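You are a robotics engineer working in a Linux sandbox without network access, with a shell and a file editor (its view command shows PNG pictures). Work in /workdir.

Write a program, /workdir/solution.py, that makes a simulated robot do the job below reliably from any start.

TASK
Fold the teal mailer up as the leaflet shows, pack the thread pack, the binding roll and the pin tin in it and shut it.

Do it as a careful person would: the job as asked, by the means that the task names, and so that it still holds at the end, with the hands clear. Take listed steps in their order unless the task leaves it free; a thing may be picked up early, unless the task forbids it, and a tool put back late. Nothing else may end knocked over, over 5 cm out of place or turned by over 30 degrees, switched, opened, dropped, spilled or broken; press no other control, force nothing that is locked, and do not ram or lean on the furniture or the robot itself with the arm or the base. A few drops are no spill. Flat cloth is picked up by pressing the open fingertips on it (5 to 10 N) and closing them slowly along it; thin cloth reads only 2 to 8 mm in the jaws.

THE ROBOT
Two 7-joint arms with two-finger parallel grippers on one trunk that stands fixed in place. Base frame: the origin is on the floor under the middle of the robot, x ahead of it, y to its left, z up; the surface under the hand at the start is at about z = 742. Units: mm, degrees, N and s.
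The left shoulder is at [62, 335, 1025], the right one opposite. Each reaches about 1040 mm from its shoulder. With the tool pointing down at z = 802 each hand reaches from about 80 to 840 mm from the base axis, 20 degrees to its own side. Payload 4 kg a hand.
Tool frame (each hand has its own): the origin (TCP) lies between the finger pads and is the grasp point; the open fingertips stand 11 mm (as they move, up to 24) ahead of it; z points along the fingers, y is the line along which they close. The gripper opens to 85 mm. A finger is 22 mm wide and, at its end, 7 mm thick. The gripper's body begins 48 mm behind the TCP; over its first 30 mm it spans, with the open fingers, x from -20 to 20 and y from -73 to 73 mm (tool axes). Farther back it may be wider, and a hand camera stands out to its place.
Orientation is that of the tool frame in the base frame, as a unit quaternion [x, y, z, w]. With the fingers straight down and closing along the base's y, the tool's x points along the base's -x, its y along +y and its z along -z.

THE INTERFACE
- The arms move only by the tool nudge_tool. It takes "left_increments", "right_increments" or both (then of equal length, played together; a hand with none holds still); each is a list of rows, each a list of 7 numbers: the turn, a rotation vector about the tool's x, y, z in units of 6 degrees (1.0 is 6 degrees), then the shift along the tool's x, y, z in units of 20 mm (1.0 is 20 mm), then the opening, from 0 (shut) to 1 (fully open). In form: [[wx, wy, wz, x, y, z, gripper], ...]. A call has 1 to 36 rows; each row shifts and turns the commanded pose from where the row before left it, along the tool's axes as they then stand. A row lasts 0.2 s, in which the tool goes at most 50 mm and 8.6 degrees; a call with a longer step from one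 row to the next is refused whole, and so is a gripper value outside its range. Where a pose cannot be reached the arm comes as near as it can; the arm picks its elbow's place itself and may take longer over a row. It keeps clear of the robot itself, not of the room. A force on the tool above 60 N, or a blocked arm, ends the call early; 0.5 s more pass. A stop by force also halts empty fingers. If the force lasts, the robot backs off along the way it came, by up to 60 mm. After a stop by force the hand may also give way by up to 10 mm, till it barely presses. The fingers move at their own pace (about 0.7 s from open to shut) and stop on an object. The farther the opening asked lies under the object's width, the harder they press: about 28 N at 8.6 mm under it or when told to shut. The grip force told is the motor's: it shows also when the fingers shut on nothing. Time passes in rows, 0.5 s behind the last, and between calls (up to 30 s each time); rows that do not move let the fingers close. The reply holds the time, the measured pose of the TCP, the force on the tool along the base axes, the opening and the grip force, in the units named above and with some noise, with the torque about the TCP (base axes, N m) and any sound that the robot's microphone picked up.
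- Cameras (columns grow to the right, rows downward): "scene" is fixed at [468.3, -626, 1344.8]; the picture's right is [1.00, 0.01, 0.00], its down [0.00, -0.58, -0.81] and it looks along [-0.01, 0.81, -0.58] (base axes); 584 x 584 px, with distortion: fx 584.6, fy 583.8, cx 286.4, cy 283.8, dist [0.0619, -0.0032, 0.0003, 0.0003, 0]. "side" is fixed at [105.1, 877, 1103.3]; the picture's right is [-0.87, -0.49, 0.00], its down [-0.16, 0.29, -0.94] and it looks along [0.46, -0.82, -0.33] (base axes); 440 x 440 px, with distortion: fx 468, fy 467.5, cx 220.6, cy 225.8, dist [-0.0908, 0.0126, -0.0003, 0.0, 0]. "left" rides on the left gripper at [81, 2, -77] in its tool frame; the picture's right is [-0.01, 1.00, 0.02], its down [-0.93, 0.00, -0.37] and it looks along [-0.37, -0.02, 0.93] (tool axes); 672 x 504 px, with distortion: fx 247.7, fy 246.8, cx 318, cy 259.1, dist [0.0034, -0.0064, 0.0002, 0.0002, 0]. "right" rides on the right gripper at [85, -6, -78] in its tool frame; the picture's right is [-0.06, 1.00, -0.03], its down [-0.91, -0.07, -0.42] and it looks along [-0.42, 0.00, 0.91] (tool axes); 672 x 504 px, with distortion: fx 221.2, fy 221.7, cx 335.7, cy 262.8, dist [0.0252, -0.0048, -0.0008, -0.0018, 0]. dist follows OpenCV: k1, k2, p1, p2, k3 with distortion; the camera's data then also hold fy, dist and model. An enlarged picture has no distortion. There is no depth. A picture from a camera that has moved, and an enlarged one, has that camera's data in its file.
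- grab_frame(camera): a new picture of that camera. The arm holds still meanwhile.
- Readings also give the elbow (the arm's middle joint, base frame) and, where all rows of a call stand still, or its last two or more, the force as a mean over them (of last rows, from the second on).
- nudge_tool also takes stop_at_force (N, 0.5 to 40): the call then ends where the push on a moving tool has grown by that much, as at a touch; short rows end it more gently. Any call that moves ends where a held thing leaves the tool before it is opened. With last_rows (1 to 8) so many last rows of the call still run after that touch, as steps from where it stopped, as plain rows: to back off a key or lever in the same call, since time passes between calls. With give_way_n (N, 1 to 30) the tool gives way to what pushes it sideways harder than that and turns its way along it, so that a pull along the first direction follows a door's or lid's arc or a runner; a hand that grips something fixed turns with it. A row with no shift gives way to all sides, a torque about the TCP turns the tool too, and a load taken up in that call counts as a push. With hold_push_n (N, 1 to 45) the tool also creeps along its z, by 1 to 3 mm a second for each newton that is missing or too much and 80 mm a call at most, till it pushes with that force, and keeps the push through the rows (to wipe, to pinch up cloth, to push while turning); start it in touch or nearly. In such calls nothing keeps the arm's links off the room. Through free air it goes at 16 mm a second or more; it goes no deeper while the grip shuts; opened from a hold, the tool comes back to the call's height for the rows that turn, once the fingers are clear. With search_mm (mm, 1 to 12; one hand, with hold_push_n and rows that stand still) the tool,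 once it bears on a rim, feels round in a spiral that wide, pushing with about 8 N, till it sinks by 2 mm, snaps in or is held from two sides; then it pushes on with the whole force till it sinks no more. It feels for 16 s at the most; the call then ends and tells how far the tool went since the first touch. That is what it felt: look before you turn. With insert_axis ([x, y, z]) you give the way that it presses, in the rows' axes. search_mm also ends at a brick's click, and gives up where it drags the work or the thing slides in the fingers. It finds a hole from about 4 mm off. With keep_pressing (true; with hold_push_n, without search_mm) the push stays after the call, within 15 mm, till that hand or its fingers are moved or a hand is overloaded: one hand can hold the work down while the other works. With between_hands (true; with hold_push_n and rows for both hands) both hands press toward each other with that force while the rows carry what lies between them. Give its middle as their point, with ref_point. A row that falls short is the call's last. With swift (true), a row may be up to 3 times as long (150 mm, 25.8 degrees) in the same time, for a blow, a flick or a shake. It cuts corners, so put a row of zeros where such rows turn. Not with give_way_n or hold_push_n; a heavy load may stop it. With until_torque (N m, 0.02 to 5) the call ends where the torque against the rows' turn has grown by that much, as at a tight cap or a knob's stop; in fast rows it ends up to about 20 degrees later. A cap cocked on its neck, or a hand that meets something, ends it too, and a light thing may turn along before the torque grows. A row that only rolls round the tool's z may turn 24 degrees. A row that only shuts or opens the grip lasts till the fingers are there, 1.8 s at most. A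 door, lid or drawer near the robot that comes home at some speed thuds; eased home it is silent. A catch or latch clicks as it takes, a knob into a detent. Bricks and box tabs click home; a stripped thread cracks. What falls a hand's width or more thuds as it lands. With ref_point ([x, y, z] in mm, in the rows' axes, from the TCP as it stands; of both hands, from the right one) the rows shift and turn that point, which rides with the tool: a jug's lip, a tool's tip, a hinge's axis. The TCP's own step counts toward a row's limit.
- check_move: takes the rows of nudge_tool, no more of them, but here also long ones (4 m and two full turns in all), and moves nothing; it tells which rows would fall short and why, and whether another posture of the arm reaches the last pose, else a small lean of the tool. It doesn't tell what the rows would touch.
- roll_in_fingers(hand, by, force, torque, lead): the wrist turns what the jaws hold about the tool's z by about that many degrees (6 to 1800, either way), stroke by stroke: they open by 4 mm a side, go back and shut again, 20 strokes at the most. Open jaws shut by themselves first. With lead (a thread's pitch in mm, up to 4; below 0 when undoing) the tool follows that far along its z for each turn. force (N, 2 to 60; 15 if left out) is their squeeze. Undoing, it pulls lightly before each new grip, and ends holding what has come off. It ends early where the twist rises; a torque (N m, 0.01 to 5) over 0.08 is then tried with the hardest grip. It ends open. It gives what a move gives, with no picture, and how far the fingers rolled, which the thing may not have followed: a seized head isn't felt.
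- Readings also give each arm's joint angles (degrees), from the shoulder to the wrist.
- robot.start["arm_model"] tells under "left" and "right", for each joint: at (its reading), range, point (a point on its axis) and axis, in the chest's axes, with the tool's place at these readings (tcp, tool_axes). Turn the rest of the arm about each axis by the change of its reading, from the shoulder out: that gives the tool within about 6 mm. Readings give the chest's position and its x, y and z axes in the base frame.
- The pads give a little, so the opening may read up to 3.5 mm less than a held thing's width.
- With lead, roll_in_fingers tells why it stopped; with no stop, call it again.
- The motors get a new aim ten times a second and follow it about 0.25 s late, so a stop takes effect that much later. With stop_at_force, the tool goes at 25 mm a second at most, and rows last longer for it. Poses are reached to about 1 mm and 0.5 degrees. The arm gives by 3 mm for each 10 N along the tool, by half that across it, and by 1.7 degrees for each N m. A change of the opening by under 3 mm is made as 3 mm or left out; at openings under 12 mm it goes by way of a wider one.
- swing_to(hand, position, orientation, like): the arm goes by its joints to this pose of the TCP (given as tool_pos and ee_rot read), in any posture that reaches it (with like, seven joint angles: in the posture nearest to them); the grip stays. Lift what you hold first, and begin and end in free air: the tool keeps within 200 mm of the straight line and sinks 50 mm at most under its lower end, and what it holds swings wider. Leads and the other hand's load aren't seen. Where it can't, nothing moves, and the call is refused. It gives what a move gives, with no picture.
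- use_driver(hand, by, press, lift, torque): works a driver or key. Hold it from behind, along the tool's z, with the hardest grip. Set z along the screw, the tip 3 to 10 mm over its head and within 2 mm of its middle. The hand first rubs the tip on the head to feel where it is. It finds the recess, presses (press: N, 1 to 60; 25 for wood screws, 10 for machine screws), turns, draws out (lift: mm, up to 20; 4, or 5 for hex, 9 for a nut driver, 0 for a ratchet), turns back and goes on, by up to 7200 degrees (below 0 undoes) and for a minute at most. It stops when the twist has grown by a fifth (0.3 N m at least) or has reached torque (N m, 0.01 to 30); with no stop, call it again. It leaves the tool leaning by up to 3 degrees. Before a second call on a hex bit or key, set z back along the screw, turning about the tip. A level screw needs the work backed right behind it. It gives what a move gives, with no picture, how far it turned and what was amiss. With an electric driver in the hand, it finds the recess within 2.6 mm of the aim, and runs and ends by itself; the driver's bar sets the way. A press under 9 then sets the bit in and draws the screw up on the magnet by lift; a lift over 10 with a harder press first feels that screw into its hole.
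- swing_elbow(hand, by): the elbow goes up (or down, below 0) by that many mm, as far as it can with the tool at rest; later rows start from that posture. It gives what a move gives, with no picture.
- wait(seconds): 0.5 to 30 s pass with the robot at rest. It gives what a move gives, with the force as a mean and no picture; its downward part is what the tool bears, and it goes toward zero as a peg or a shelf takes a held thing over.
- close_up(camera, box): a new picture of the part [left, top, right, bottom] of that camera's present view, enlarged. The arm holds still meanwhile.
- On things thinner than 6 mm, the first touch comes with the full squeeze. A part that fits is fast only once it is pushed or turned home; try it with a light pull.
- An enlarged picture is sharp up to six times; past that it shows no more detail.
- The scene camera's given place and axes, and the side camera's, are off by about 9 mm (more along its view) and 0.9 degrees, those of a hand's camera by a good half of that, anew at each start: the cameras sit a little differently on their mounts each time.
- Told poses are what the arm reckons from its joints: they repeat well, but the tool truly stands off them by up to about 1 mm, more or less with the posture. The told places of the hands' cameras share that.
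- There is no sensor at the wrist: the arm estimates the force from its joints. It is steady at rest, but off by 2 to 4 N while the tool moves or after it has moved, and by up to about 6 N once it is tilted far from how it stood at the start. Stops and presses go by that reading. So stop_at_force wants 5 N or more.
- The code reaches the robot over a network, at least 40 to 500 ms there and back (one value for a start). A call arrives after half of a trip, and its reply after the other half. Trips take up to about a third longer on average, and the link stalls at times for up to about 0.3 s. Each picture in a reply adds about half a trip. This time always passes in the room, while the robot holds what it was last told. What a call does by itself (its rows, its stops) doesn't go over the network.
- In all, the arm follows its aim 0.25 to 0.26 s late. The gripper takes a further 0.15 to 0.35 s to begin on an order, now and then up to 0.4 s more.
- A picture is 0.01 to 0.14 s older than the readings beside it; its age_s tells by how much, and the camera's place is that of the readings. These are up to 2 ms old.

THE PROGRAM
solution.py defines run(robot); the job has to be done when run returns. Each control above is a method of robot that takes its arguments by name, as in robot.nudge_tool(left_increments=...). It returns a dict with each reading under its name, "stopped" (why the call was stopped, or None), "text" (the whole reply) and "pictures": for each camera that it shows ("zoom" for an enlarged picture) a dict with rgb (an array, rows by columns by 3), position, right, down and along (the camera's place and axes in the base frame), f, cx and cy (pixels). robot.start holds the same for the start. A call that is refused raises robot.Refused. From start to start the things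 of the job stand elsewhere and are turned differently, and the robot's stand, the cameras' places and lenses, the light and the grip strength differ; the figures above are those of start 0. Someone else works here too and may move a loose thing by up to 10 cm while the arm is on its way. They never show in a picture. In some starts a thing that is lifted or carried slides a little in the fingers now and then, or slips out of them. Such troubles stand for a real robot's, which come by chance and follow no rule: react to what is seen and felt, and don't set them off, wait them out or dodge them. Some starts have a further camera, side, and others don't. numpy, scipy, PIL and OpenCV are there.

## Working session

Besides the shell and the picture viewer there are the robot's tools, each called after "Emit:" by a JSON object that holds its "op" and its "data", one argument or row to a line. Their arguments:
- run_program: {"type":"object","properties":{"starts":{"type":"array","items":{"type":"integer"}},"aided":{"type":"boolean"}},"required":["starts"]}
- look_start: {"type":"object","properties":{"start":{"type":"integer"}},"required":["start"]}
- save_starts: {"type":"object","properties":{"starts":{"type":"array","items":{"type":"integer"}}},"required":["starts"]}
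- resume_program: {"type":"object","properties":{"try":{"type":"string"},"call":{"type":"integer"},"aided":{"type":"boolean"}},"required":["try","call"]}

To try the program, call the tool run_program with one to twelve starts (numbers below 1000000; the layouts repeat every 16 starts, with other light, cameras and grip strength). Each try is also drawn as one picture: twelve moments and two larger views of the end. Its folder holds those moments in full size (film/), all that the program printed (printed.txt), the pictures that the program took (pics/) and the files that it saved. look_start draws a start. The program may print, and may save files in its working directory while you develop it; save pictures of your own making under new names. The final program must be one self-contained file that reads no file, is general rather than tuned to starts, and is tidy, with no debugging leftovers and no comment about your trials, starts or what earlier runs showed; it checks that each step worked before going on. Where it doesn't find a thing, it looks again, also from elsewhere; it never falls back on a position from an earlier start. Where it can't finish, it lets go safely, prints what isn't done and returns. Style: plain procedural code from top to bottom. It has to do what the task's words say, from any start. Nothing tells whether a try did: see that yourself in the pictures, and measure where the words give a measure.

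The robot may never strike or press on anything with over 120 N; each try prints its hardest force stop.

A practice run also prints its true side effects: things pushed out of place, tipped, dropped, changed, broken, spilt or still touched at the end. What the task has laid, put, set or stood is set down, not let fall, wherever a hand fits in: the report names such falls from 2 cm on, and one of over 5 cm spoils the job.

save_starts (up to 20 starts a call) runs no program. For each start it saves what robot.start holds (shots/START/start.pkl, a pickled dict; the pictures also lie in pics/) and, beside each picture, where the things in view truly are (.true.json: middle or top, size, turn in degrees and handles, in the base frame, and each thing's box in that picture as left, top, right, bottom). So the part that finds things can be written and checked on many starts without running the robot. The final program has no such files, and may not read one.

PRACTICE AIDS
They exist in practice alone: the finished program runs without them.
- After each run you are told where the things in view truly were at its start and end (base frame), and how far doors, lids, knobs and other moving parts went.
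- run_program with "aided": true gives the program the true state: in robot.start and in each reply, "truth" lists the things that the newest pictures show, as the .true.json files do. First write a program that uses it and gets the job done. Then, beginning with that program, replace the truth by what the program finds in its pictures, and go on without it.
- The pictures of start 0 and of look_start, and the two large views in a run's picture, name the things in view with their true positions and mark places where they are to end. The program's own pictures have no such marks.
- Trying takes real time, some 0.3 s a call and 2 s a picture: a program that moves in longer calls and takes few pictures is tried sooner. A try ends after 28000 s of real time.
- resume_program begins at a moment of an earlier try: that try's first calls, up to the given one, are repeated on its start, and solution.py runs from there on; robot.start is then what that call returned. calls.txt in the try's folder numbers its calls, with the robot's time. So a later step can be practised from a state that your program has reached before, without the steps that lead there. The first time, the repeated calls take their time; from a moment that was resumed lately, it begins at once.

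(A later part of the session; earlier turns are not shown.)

```bash
cd /workdir && cat dev_truth.py mk lg loc2 last
```

```text
# ---- dev: logging, recording, truth instead of vision
import builtins,pickle,sys,traceback
np.set_printoptions(precision=1,suppress=True,linewidth=200)
LONG={'front':'front wall','back':'back wall','lid':'lid','tuck':'tuck flap'}
for _h in HANDS:LONG.update({_h+' front ear':_h+' front ear',_h+' back ear':_h+' back ear',_h+' outer':_h+' outer wall',_h+' top':_h+' wall top',_h+' inner':_h+' inner wall',_h+' wing':_h+' lid wing'})
SHORT={k:(k[0].upper() if k in('front','back') else k if ' ' not in k else ''.join(w[0] for w in k.split())) for k in LONG}
D=SimpleNamespace(T={},age={},shown={},stage='',n=0,rec=False,verbose=True,hands=HANDS,views=[],watch=0,calls=0)
LOCAL=lambda:type(job.robot).__name__=='Sim'
def log(*a):
    if not D.verbose:return
    if LOCAL():return builtins.print(*a)
    with open('log.txt','a') as f: builtins.print(*a,file=f)
def print(*a):
    log('>>',*a)
    if not LOCAL():builtins.print(*a)
_note=note
def note(r):
    D.calls+=1
    for h in HANDS:
        q=r.get(h+'_joint angles')
        if q is not None and not LOCAL():
            with open('joints.txt','a') as f:builtins.print(D.calls,D.stage.replace(' ','_') or '-',h,*q,file=f)
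            if max(abs(q[0]),abs(q[2]),abs(q[4]),abs(q[6]))>172 or abs(q[1])>105 or not 8<q[3]<142 or abs(q[5])>114:log('   LIMIT',h,np.round(q))
    for t in r.get('truth',[]):D.T[t['name']]=t;D.age[t['name']]=0
    for t in r.get('truth',[]):
        if t['name'].endswith(' ear') and 'axis' in t and 'teal mailer' in D.T:
            a=about(Z,-D.T['teal mailer']['yaw']-90).apply(t['axis']);k='front' if 'front' in t['name'] else 'back';n=f'teal mailer {k} wall'
            if abs(a[2])>0.2 and D.age.get(n,1):
                a*=np.sign(a[2]);D.T[n]={'now':np.degrees(np.arctan2(a[2],a[0]*(1 if k=='back' else -1)))};D.age[n]=0.5
    extra=[l for l in r['text'].split('\n') if l and not l.startswith(('clock','left_','right_','chest','stops so far','left joints','right joints','picture','Picture'))]
    if extra and not r.get('pictures'): log('   !',[e.replace('hand out of reach, approached as far as the arm can','OOR')[:130] for e in extra])
    return _note(r)
def true_state():
    t=D.T['teal mailer'];a=[(bearing(q['axis'])-t['yaw']+45)%90-45 for n,q in D.T.items() if 'axis' in q and D.age[n]==0 and abs(q['axis'][2])<0.02 and 'wall' in n]
    return vec(*t['centre'][:2],t['foot_top_z'][0]),t['yaw']+90+(np.mean(a) if a else 0),{k:D.T.get('teal mailer '+n,{}).get('now',0) for k,n in LONG.items()}
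def rep(tag=''):
    now={}
    if 'teal mailer' in D.T:o,yaw,f=true_state();now={SHORT[k]:v for k,v in f.items()};now.update(x=o[0],y=o[1],yaw=yaw,tilt=D.T['teal mailer'].get('tilt',0))
    ch={k:v for k,v in now.items() if abs(v-D.shown.get(k,0))>1.9};D.shown.update(ch);i=lambda v:','.join(f'{x:.0f}' for x in v+0.01);R=job.readings
    s=[f"{h[0]}[{i(to_box(measured(h)[0]+measured(h)[1].apply(Z*tips_ahead(R[h+'_width']))))}] f[{i(about(Z,-box.yaw).apply(R[h+'_contact_force']))}] w{R[h+'_width']:.0f}" for h in D.hands if ch or np.linalg.norm(R[h+'_contact_force'])>8]
    if s:log(tag,f"t{R['clock']:.0f}",*s[:1 if len(s)==1 else 0],'|',*[f'{k}={v:.0f}' for k,v in ch.items()])
_move=move
def move(step=35,**paths):
    for k in D.age:D.age[k]+=1
    f=sys._getframe(1);D.hands=list(paths)
    try:_move(step=step,**paths)
    finally:
        if f.f_code.co_name!='travel' and D.watch and not LOCAL():note(job.robot.wait(seconds=0.5))
        rep(f.f_code.co_name[:12])
_carry_out=carry_out
def carry_out(action,moved,is_done):
    def act(attempt):
        D.stage=getattr(action,'func',action).__name__+''.join(' '+a for a in getattr(action,'args',()))
        log('==',D.stage,attempt,'call',D.calls)
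        if hasattr(job.robot,'stage'):job.robot.stage=D.stage
        action(attempt)
    _carry_out(act,moved,is_done)
def raw_view(hand):
    if LOCAL() or not D.rec:return None
    p=dict(note(job.robot.grab_frame(camera=hand))['pictures'][hand]);p['png']=cv2.imencode('.png',p.pop('rgb'))[1]
    return dict(hand=hand,pic=p,st={k:v for k,v in job.readings.items() if k not in('pictures','truth','arm_model')})
def record(fn,args,views):
    if LOCAL():return
    note(job.robot.wait(seconds=0.5))
    if D.rec:D.n+=1;pickle.dump(dict(fn=fn,args=args,stage=D.stage,views=views,T=D.T,age=D.age,state=true_state(),prior=(box.origin,box.yaw,box.fold)),open(f'rec{D.n:02d}.pkl','wb'))
def true_locate(*moved,fn='locate',views=None):
    record(fn,moved,views or [raw_view(h) for h in HANDS]);box.origin,box.yaw,box.fold=true_state();rep(fn)
def true_thing(name,views,near=None,radius=1e9):
    if views is not D.views:record('thing',(name,near,radius),views);D.views=views
    t=D.T.get(name)
    if not t or near is not None and np.linalg.norm((t['centre']-near)[:2])>radius:return False
    job.things[name]=SimpleNamespace(middle=vec(*t['centre']),yaw=t['yaw'],size=vec(*t['size']));log('thing',name,to_box(vec(*t['centre'])),round(t['yaw']-box.yaw)%180,t['size'],t.get('tilt'),'age',D.age[name]);return True
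def true_still(name,view):
    record('still',(name,),[view]);return np.linalg.norm(D.T[name]['centre']-job.things[name].middle)<4
def use_truth():
    globals().update(locate=true_locate,take_view=raw_view,find_blank=partial(true_locate,fn='find_blank'),calibrate=lambda v:true_locate(fn='calibrate',views=v),find_thing=true_thing,still_there=true_still)
def dev_init(robot):
    job.robot=robot;job.readings={};job.clicks=0;job.latched={h:False for h in HANDS};job.pinch=15.5;job.lid_pressed=False;job.packed=set();job.things={};job.carrying=False;job.trim={h:np.zeros(6) for h in HANDS}
    v=D.verbose;D.verbose=0;note(robot.start);note(robot.wait(seconds=0.5));D.verbose=v
    job.told={h:(0,0,round(job.readings[h+'_width'])) for h in HANDS};job.told={h:measured(h) for h in HANDS}
    if LOCAL():job.told={h:(v[0],v[1],v[2]*85) for h,v in robot.cmd.items()}
    box.origin,box.yaw,box.fold=true_state();job.work_place=(*box.origin[:2],box.yaw)
def do(first,last=None):
    S=[n for n,*_ in steps()];a=[i for i,n in enumerate(S) if first in n][0];b=[i for i,n in enumerate(S) if (last or first) in n][0]
    for i,(n,*s) in enumerate(steps()):
        if a<=i<=b:carry_out(*s)
_run=run
#!/bin/bash
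# mk ['dev code' [extra files]]: builds solution.py; without argument the final program
cat src/*.py > solution.py
if [ -n "$1" ]; then c="$1"; shift; cat dev_truth.py "$@" >> solution.py; printf 'def run(robot):\n    job.robot=robot\n    try:\n        %s\n    except Exception:log(traceback.format_exc())\n' "$c" >> solution.py; fi
python3 -m py_compile solution.py
#!/bin/bash
for d in /workdir/runs/$1; do echo "# $(basename $d)"; find $d -name log.txt | xargs cat | cut -c1-${W:-200} | grep -E "${2:-.}"; done
#!/usr/bin/env python3
# loc2 FROM 'code'
import sys,pickle,os,glob
from sim import Sim
for f in sorted(glob.glob('src/*.py'))+['dev_truth.py']:exec(compile(open(f).read(),f,'exec'))
use_truth()
r=Sim(state=None if sys.argv[1]=='-' else pickle.load(open('states/'+sys.argv[1],'rb')),**{**dict(c=(430,220,742),yaw=11),**eval('dict('+os.environ.get('P','')+')')})
dev_init(r)
if sys.argv[1]=='-':take_posture()
def save(n):pickle.dump(r.state(),open('states/'+n,'wb'))
try:exec(sys.argv[2])
except Trouble as e:print('TROUBLE',e)
r.save()
#!/usr/bin/env python3
# prints last run's output, makes pics/a.jpg of its pictures. usage: last [pattern] [cols] [size]
import sys,glob,os,cv2,numpy as np
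d=os.environ.get('D') or sorted(glob.glob('/workdir/runs/*'),key=lambda s:int(os.path.basename(s).split('_')[0]))[-1];print(d)
if not os.environ.get('Q'):[print(open(x).read()[-9000:]) for x in glob.glob(d+'/**/log.txt',recursive=True)]
pat=sys.argv[1] if len(sys.argv)>1 else '';cols=int(sys.argv[2]) if len(sys.argv)>2 else 3;sz=int(sys.argv[3]) if len(sys.argv)>3 else 450
f=[x for x in sorted(glob.glob(d+f'/pics/*{pat}*.png')) if not os.path.basename(x).startswith('000')]
if os.environ.get('SL'): f=eval('f['+os.environ['SL']+']')
ims=[]
for x in f:
    im=cv2.imread(x);k=sz/max(im.shape[:2]);im=cv2.resize(im,None,fx=k,fy=k,interpolation=cv2.INTER_AREA);im=(255*(im/255)**0.75).astype(np.uint8);cv2.putText(im,os.path.basename(x)[:-4],(3,14),0,0.5,(0,0,255),1);ims.append(im)
if ims:
    H=max(i.shape[0] for i in ims);cols=min(cols,len(ims));out=np.zeros((-(-len(ims)//cols)*H,cols*sz,3),np.uint8)
    for i,im in enumerate(ims):out[i//cols*H:i//cols*H+im.shape[0],i%cols*sz:i%cols*sz+im.shape[1]]=im
    cv2.imwrite('/workdir/pics/a.jpg',out)
```

```bash
cd /workdir && cat st.py | cut -c1-260
```

```text
OTHER={'left':'right','right':'left'};SG={'left':1,'right':-1}
U=A(1,0,0);V=A(0,1,0);Z=A(0,0,1)
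def support(R,n,hx=11,hy=7):
    t=R.inv().apply(n);return abs(t[0])*hx+abs(t[1])*hy
def hold(h,p,R,g=1,press=15,via=120):
    p=A(p[0],p[1],2.7+support(R,Z))
    z=R.apply([0,0,1]);lat=A(z[0],z[1],0)*-z[2]*(0 if LOCAL() else 0.45)
    play(**{h:[tip(p+[0,0,via],R,g),tip(p+[0,0,10],R,g)]})
    play(**{h:[tip(p,R,g),tip(p+press*(lat-Z),R,g)]},step=5);rep('hold')
def unhold(h,up=120):
    play(**{h:[(meas(h)[0],S.cmd[h][1],S.g[h]),(meas(h)[0]+[0,0,8],S.cmd[h][1],S.g[h]),(meas(h)[0]+[0,0,up],S.cmd[h][1],S.g[h])]})
def pad(p,R,out,g=1): return tip(p,R,g,A(0,42.5*g,0)*np.sign(R.apply([0,1,0])@out))
def padder(hinge,out,spin,g=0.6,ln=6):
    R=lean(ln*out[0],ln*out[1],spin);return lambda r,z:pad(hinge+out*r+[0,0,z],R,out,g)
def lift_edge(h,P,L,to=45,push=14,down=6):
    play(**{h:[P(L+8,80),P(L+8,15)]})
    aa=[0,4,8,12,16,22,30]+list(np.linspace(30,to,int(np.ceil((to-30)/10))+1)[1:])
    play(**{h:[P(L+8,4),P(L+7,-down),P(L+1,-down),P(L-push/2,-down),P(L-push,-down),P(L-push,-down)]+[P(L*cs(a)-np.interp(a,[20,60],[push,6]),L*sn(a)-np.interp(a,[0,45],[0,4])) for a in aa]});rep('lifted')
def arc(P,L,a,s=14):
    if a<90:return P(L*cs(a)+1.35*sn(a),1.35+L*sn(a)-s)
    return P((L-s)*cs(a)+1.35*sn(a),1.35+(L-s)*sn(a)-1.35*cs(a))
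def stA():
    swing('right',tip(A(-60,-120,200),lean(0,0,-90),1),[30,30,0,90,0,60,0])
    swing('left',tip(A(40,100,200),lean(25,0,180),1),[20,40,0,70,0,70,0])
def stB():
    hold('left',(14,-25),lean(32,0,180),press=16);frame()
    P=padder(A(-59,-25,0),-U,-90);lift_edge('right',P,59.5,62)
    play(right=[P(36,47),P(52,32),P(64,12)]);rep('',1);frame()
    P=padder(A(-59,-25,0),-U,-90,0.3)
    play(right=[P(64,4)]+[arc(P,59.5,a,np.interp(a,[15,60,90],[15,10,13])) for a in range(15,96,10)]);rep('up')
    play(right=[arc(P,59.5,a) for a in (85,70,55,40)]);rep('',1)
    unhold('left',15);frame();hold('left',(115,-25),lean(15,0,180),via=15,press=12);frame()
    P=padder(A(-59,-25,0),-U,-90,0.4)
    play(right=[arc(P,59.5,a) for a in np.linspace(45,168,13)]);rep('peak')
    play(right=[arc(P,59.5,a) for a in np.linspace(160,65,7)]+[P(25,90)]);rep('rest',1)
def rolled(wp,v,a):
    "base waypoint rolled about the mailer's line (v,z=0)"
    Q=Rot.from_rotvec(S.M.apply(U)*np.radians(a));o=S.c+S.M.apply([0,v,0])
    return (o+Q.apply(wp[0]-o),Q*wp[1],wp[2])
def jaw(a,v,n=0,s=118,g=0.6,ln=58):
    N=A(-sn(a),0,cs(a));z=-A(0,sn(ln),cs(ln));R=ori(z,np.cross(N,z))
    return pad(A(59+s*cs(a),v,s*sn(a))+n*N,R,-N,g)
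def stC():
    unhold('left',60);frame()
    R=lean(-8,0,-90);G=lambda s,g:tip(A(-59-s*sn(8),-40,1.35+s*cs(8)),R,g)
    play(left=[tip(A(174,150,90),lean(10,30,180),0.6),jaw(0,160,40),jaw(0,152,9)],right=[G(90,0.5),G(33,0.5),G(33,0)]);rep('grip',1)
    play(right=[rolled(G(33,0),-160,a) for a in (2,5,8.5)]);rep('rolled',1);0
    play(left=[jaw(0,135,9),jaw(0,112,9)]);rep('under',1)
    play(right=[rolled(G(33,0),-160,a) for a in (5,3)]+[rolled(G(33,0.5),-160,3)]*2+[G(110,0.5)]);rep('down',1)
    play(right=[tip(A(-12,-20,125),lean(-15,0,0),1)])
def stD():
    hold('right',(-12,-20),lean(-15,0,0),press=12,via=80);rep('',1);frame()
    J=lambda a:jaw(a,np.interp(a,[0,60],[112,114]),np.interp(a,[0,30],[9,0]))
    play(left=[J(a) for a in range(10,101,10)]);rep("up",1);0
    play(left=[J(a) for a in range(85,24,-10)]);rep('rest',1)
    unhold('right',100);play(right=[tip(A(-20,-190,110),lean(0,-35,-90),1)]);frame();hold('right',(0,-195),lean(0,-35,-90),press=15,via=60);frame()
    play(left=[J(a) for a in range(35,136,10)]);rep('over',1);0
    play(left=[J(a) for a in range(125,50,-10)]+[jaw(55,180)]);rep('rest',1)
def stE(peak=166):
    R=lean(15,15,180);P=lambda r,z,v=40:tip(A(59+r+11,v,z),R,0)
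    play(left=[P(130,90,200),P(140,46,40)]);rep('',1);frame()
    play(left=[P(70,46),P(45,46),P(25,46)]+[arc(P,59,a,13) for a in np.linspace(80,peak,9)]);rep('peak',1);0
    play(left=[arc(P,59,a,13) for a in np.linspace(peak,90,6)]+[P(30,46),P(60,46),P(90,46),tip(A(150,220,100),R,0)]);rep('rest',1)
def ear(h,e,peak=148,r=44,z=14):
    s=SG[h];R=lean(-5*e,s*48,0)
    def W(a,dz=0):
        d=A(-e*sn(a),s*cs(a),0);n=A(-e*cs(a),-s*sn(a),0)
        return tip(A(e*59,s*94.6,z+dz)+d*r-n*(1.35+support(R,n)),R,0)
    far=lambda zz:tip(A(e*125,s*165,zz),R,0)
    play(**{h:[far(100),far(z+10),W(-42)]});rep('ear0')
    play(**{h:[W(a) for a in np.linspace(-15,peak,13)]});rep('peak',1)
    play(**{h:[W(a) for a in np.linspace(peak,60,7)]+[tip(A(e*10,s*160,60),R,0),tip(A(e*10,s*185,100),R,0)]});rep('rest',1)
def stG():
    play(left=[tip(A(150,220,100),lean(0,30,-90),0),tip(A(120,200,100),lean(0,48,0),0)]);frame();ear('left',1);ear('left',-1)
def stH():
    hold('left',(0,192),lean(0,15,-90),via=80,press=14);unhold('right',100);play(right=[tip(A(0,-200,100),lean(0,-48,0),0)]);frame();ear('right',1);ear('right',-1);unhold('left',100)
def inner(h):
    s=SG[h];return lambda v,z,ln,w=0:pad(A(-3,s*v,z),lean(0,s*ln,0),A(0,-s,0),w/85)
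def flap_arc(h,aa): return [inner(h)(98+(110-a/9)*cs(a)+8*sn(a),(110-a/9)*sn(a),np.interp(a,[50,90],[48,12])) for a in aa]
def front_grip(h): return lambda s,g:tip(A(-59,25 if h=='left' else -50,1.35+s),lean(0,0,-90),g)
def side_up(h):
    s=SG[h];o=OTHER[h];I=inner(h);frame();G=front_grip(o)
    go(**{o:[G(100,0.7)],h:[I(240,90,48)]})
    play(**{o:[G(35,0.7),G(35,0),G(35,0)]});rep('grip',1);frame()
    play(**{h:[I(240,40,48),I(235,8,48)],o:[rolled(G(35,0),-s*160,s*a) for a in(2,6)]});rep('rolled',1)
    play(**{h:[I(220,8,48),I(207,8,48)]})
    play(**{o:[rolled(G(35,0),-s*160,s*3),G(36,0)]});rep('down',1)
    play(**{h:flap_arc(h,range(10,91,10))});rep('up',1)
def side_over(h):
    I=inner(h)
    play(**{h:[I(95,97,8,10),I(82,89,4,25),I(72,78,0,44),I(66,68,0,44)]});rep('over',1)
def side_in(h):
    I=inner(h)
    play(**{h:[I(66,z,0,44) for z in(55,45,35)]+[I(66,25,0,38),I(67,16,0,34)]});rep('in',1)
    W=[I(100-w,z,ln,w) for w,z,ln in((30,13,0),(27,12,0),(24,12,1),(21,12,2),(18,12,4),(15,12.5,4),(15,12.5,4))]
    play(**{h:W});rep(15,1)
    for i in range(2):
        if not play(**{h:[I(89.5,14,0,10.5)]*2})['stopped']:break
    rep(10,1)
    play(**{h:[I(93,18,0,10.5),I(94,6,0,10.5)]},step=5);rep('drag',1)
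    play(**{h:[I(89.5,8,0,10.5),I(94.5,8,0,0),I(94.5,8,0,0)]});rep('shut',1)
def stI():
    play(left=[tip(A(-59,100,125),lean(0,0,-90),0.7)]);side_up('right')
    I=inner('right');G=front_grip('left')
    play(right=[I(98,99,10)]+flap_arc('right',range(80,29,-10))+[I(215,70,40),I(205,115,20)]);rep('rest',1)
    play(left=[G(35,0.6)]*3+[G(100,0.6),tip(A(0,220,100),lean(0,30,-60),0)])
    play(right=[tip(A(-59,-150,130),lean(0,0,-90),0.7)]);rep('',1)
    side_up('left');side_over('left');G=front_grip('right')
    E=lambda z,w,v=-100:tip(A(1.5,v,z),lean(0.5,-3,-90),w/85)
    play(right=[G(35,0.6)]*3+[G(85,0.6),E(85,85)]);rep('',1)
    play(right=[E(68,85),E(56,85)]);rep('on',1)
    play(right=[E(55,76),E(53,67),E(51,58),E(49,48),E(49,48)]);rep('ears',1);0
    side_in('left')
def stJ():
    I=inner('right')
    go(right=[shift('right',[0,0,10]),shift('right',[0,0,70]),tip(A(0,-220,120),lean(0,-30,-45),0),I(225,70,48)]);rep('',1);frame()
    play(right=flap_arc('right',range(15,91,15)));rep('up',1);side_over('right');side_in('right')
    play(**{h:[shift(h,[0,0,0],0.4)]*3 for h in SG});rep('open',1)
    go(**{h:[shift(h,[0,0,100],0.4)] for h in SG});rep('end',1)
def stK():
    for h in SG:
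        frame();P=lambda z:tip(A(-3,SG[h]*93,z),lean(0,0,0),0)
        play(**{h:[P(100),P(70)]})
        for z in(57,52):play(**{h:[P(z)]},step=5);rep('seat',1)
        play(**{h:[P(100)]});rep('',1)
def tuck_grip(h,th,g,back=0,gam=None,phi=90):
    s=SG[h];gam=gam or(55 if h=='left' else 28)
    t=A(-cs(phi-th),0,sn(phi-th));b=cs(gam)*s*V+sn(gam)*t;x=cs(gam)*t-sn(gam)*s*V
    if h=='left':x=-x
    p=A(59-114.5*cs(phi),0,60.35+114.5*sn(phi))+t*(22 if h=='left' else 30)+s*V*55
    return tip(p+b*back,ori(-b,x),g)
def wing(h,wend=16):
    s=SG[h];R=lean(0,s*50,-90)
    W=lambda d,n,w=32,z=128:pad(A(59-n,s*(87+d+7),z-8),R,-U,w/85)
    go(**{h:[W(85,-25,z=170),W(85,-25)]})
    play(**{h:[W(36,-25),W(36,-10),W(35,3),W(28,15),W(16,23),W(0,27),W(-20,27),W(-32,27)]});rep('in',1)
    play(**{h:[W(-36,20,24),W(-36,wend-1.35,wend)]+[W(-36,wend-1.35,wend)]*2});rep('pinch',1);0
    play(**{h:[W(-36,wend-1.35+(32-wend)/2)]*3+[W(-30,27),W(30,27),W(60,27,z=150)]});rep('rest',1);record('wing')
def stM():
    frame();G=lambda g,b=0:tuck_grip('left',0,g,b)
    play(left=[tip(A(-10,170,200),lean(0,20,-45),0.6),G(0.6,90)],right=[tip(A(-10,-170,160),lean(0,-20,-45),0.4),tip(A(30,-200,160),lean(0,-50,-90),0.4)])
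    go(left=[G(0.6,60)]);play(left=[G(0.6),G(0),G(0)]);rep('grip',1)
    wing('right')
def stN():
    G=lambda g,b=0:tuck_grip('right',0,g,b);L=lambda g,b=0:tuck_grip('left',0,g,b)
    play(left=[L(0.5)]*3+[L(0.5,90)]);rep('',1);frame()
    go(right=[G(0.6,110),G(0.6,60)]);play(right=[G(0.6),G(0),G(0)]);rep('grip',1)
    wing('left')
def backing(z,du=0): return tip(A(59+1.35+8.5+du,15,z),Rot.from_euler('x',-12,degrees=True)*lean(30,0,180),1)
def stO():
    frame();go(left=[tip(A(130,170,150),lean(15,25,-135),1),backing(120,50),backing(40,12)]);play(left=[backing(40)]);rep('back',1)
    G=lambda th,f=90,g=0,b=0:tuck_grip('right',th,g,b,phi=f)
    play(right=[G(a) for a in range(0,101,10)]);rep('peak',1);0
    play(right=[G(t,f) for t,f in((85,85),(72,75),(62,65),(52,55),(45,45),(38,35))]);rep('lid',1)
    play(right=[G(42,45),G(46,55),G(50,65)]+[G(50,65,0.4)]*3+[G(50,65,0.4,70)]);rep('rest',1)
def steer(phi,th,b=31,w=60,ln=-12):
    t=A(-cs(phi-th),0,sn(phi-th));n=A(sn(phi-th),0,cs(phi-th))
    return pad(A(59-114.5*cs(phi),-15,60.35+114.5*sn(phi))+b*t+1.35*n,lean(ln,0,-90),-U,w/85)
def stP():
    frame();p=steer(65,50,w=42);go(right=[shift('right',[0,0,70]),(p[0]+[0,0,25],)+p[1:]])
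    play(right=[steer(65,50,w=42),steer(64,70,w=42),steer(62,88,w=48)],step=10);rep('a',1)
    play(right=[steer(f,t) for f,t in((57,98),(50,108),(44,117),(38,122),(33,122))]);rep('c',1);0
    play(right=[steer(f,t) for f,t in((28,121),(23,116),(19,107))]);rep('d',1);0
    P=lambda f,w,ln=-12:pad(A(59-56*cs(f),-15,61.7+56*sn(f)),lean(ln,0,-90),U,w/85)
    play(right=[P(18,66),P(18,72),P(17,78),P(17,78)]);rep('open',1)
    play(right=[P(f,78) for f in(12,8,4,1)]);rep('e',1);0
    play(right=[shift('right',[0,0,40])]);rep('rest',1);frame()
    P=lambda z:tip(A(-42,0,z),lean(0,0,-90),0)
    play(right=[P(100),P(100),P(75)])
    for z in(62,59,56,53):play(right=[P(z)],step=5);rep('f',1)
    play(right=[P(64),P(140)]);rep('rest',1);frame();0
SHO={'left':A(62,335,1025),'right':A(62,-335,1025)}
def pack(name,spot,end,tz,ln):
    rep('',1);frame();t=S.T[name];c=A(*t['centre']);away=np.degrees(np.arctan2(*(c-SHO['right'])[1::-1]))
    w=t['size'][1];yaw=t['yaw']
    if name=='pin tin':w=t['size'][0];yaw+=90
    if name=='binding roll':d=A(*S.T['thread pack']['centre'])-c;yaw=np.degrees(np.arctan2(d[1],d[0]))
    yaw=away+(yaw-away+125)%180-125
    R0=lean(-ln,0,0);Rz=lambda a:Rot.from_euler('z',a-S.yaw-180,degrees=True)*R0
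    p=S.M.inv().apply(c-S.c);p[2]=t['foot_top_z'][0]-S.c[2]+tz;g=(w-5)/85;o=min(1,(w+14)/85)
    gate=A(-20,-240,120);way=lambda g:[tip(gate,R0,g)]+[tip(A(*(gate+(p-gate)*k)[:2],195),Rz(S.yaw+180+(yaw-S.yaw-180)*j),g) for k,j in((0.2,0),(0.6,0.5),(1,1))]
    go(right=way(o)+[tip(p+90*Z,Rz(yaw),o)]);frame('item');go(right=[tip(p+40*Z,Rz(yaw),o)]);frame('item2')
    play(right=[tip(p+2*Z,Rz(yaw),o),tip(p,Rz(yaw),g),tip(p,Rz(yaw),g),tip(p,Rz(yaw),g)],step=15);rep('grip');print(S.st['right_finger_force'])
    q=A(*spot,2.7+tz)
    go(right=[tip(p+20*Z,Rz(yaw),g)]+way(g)[::-1]+[tip(A(*spot,110),R0,g)]);rep('above',1);frame()
    play(right=[tip(q+10*Z,R0,g),tip(q+Z,R0,g),tip(A(*end,q[2]),R0,g)],step=15);rep('down',1)
    play(right=[shift('right',[0,0,0],(w+5)/85)]*3);rep('open',1)
    play(right=[shift('right',[0,0,20]),shift('right',[-10,0,95])]);rep('up',1);t=S.T[name];print(S.M.inv().apply(t['centre']-S.c),t['yaw'],t['tilt'],S.age[name])
def stL():
    go(left=[tip(A(-10,260,200),lean(0,20,-45),0.6)])
    pack('binding roll',(-20,-30),(-16,-38),17,6);pack('pin tin',(31,-15),(35,-22),10,20);pack('thread pack',(0,40),(0,42),16,9)
```

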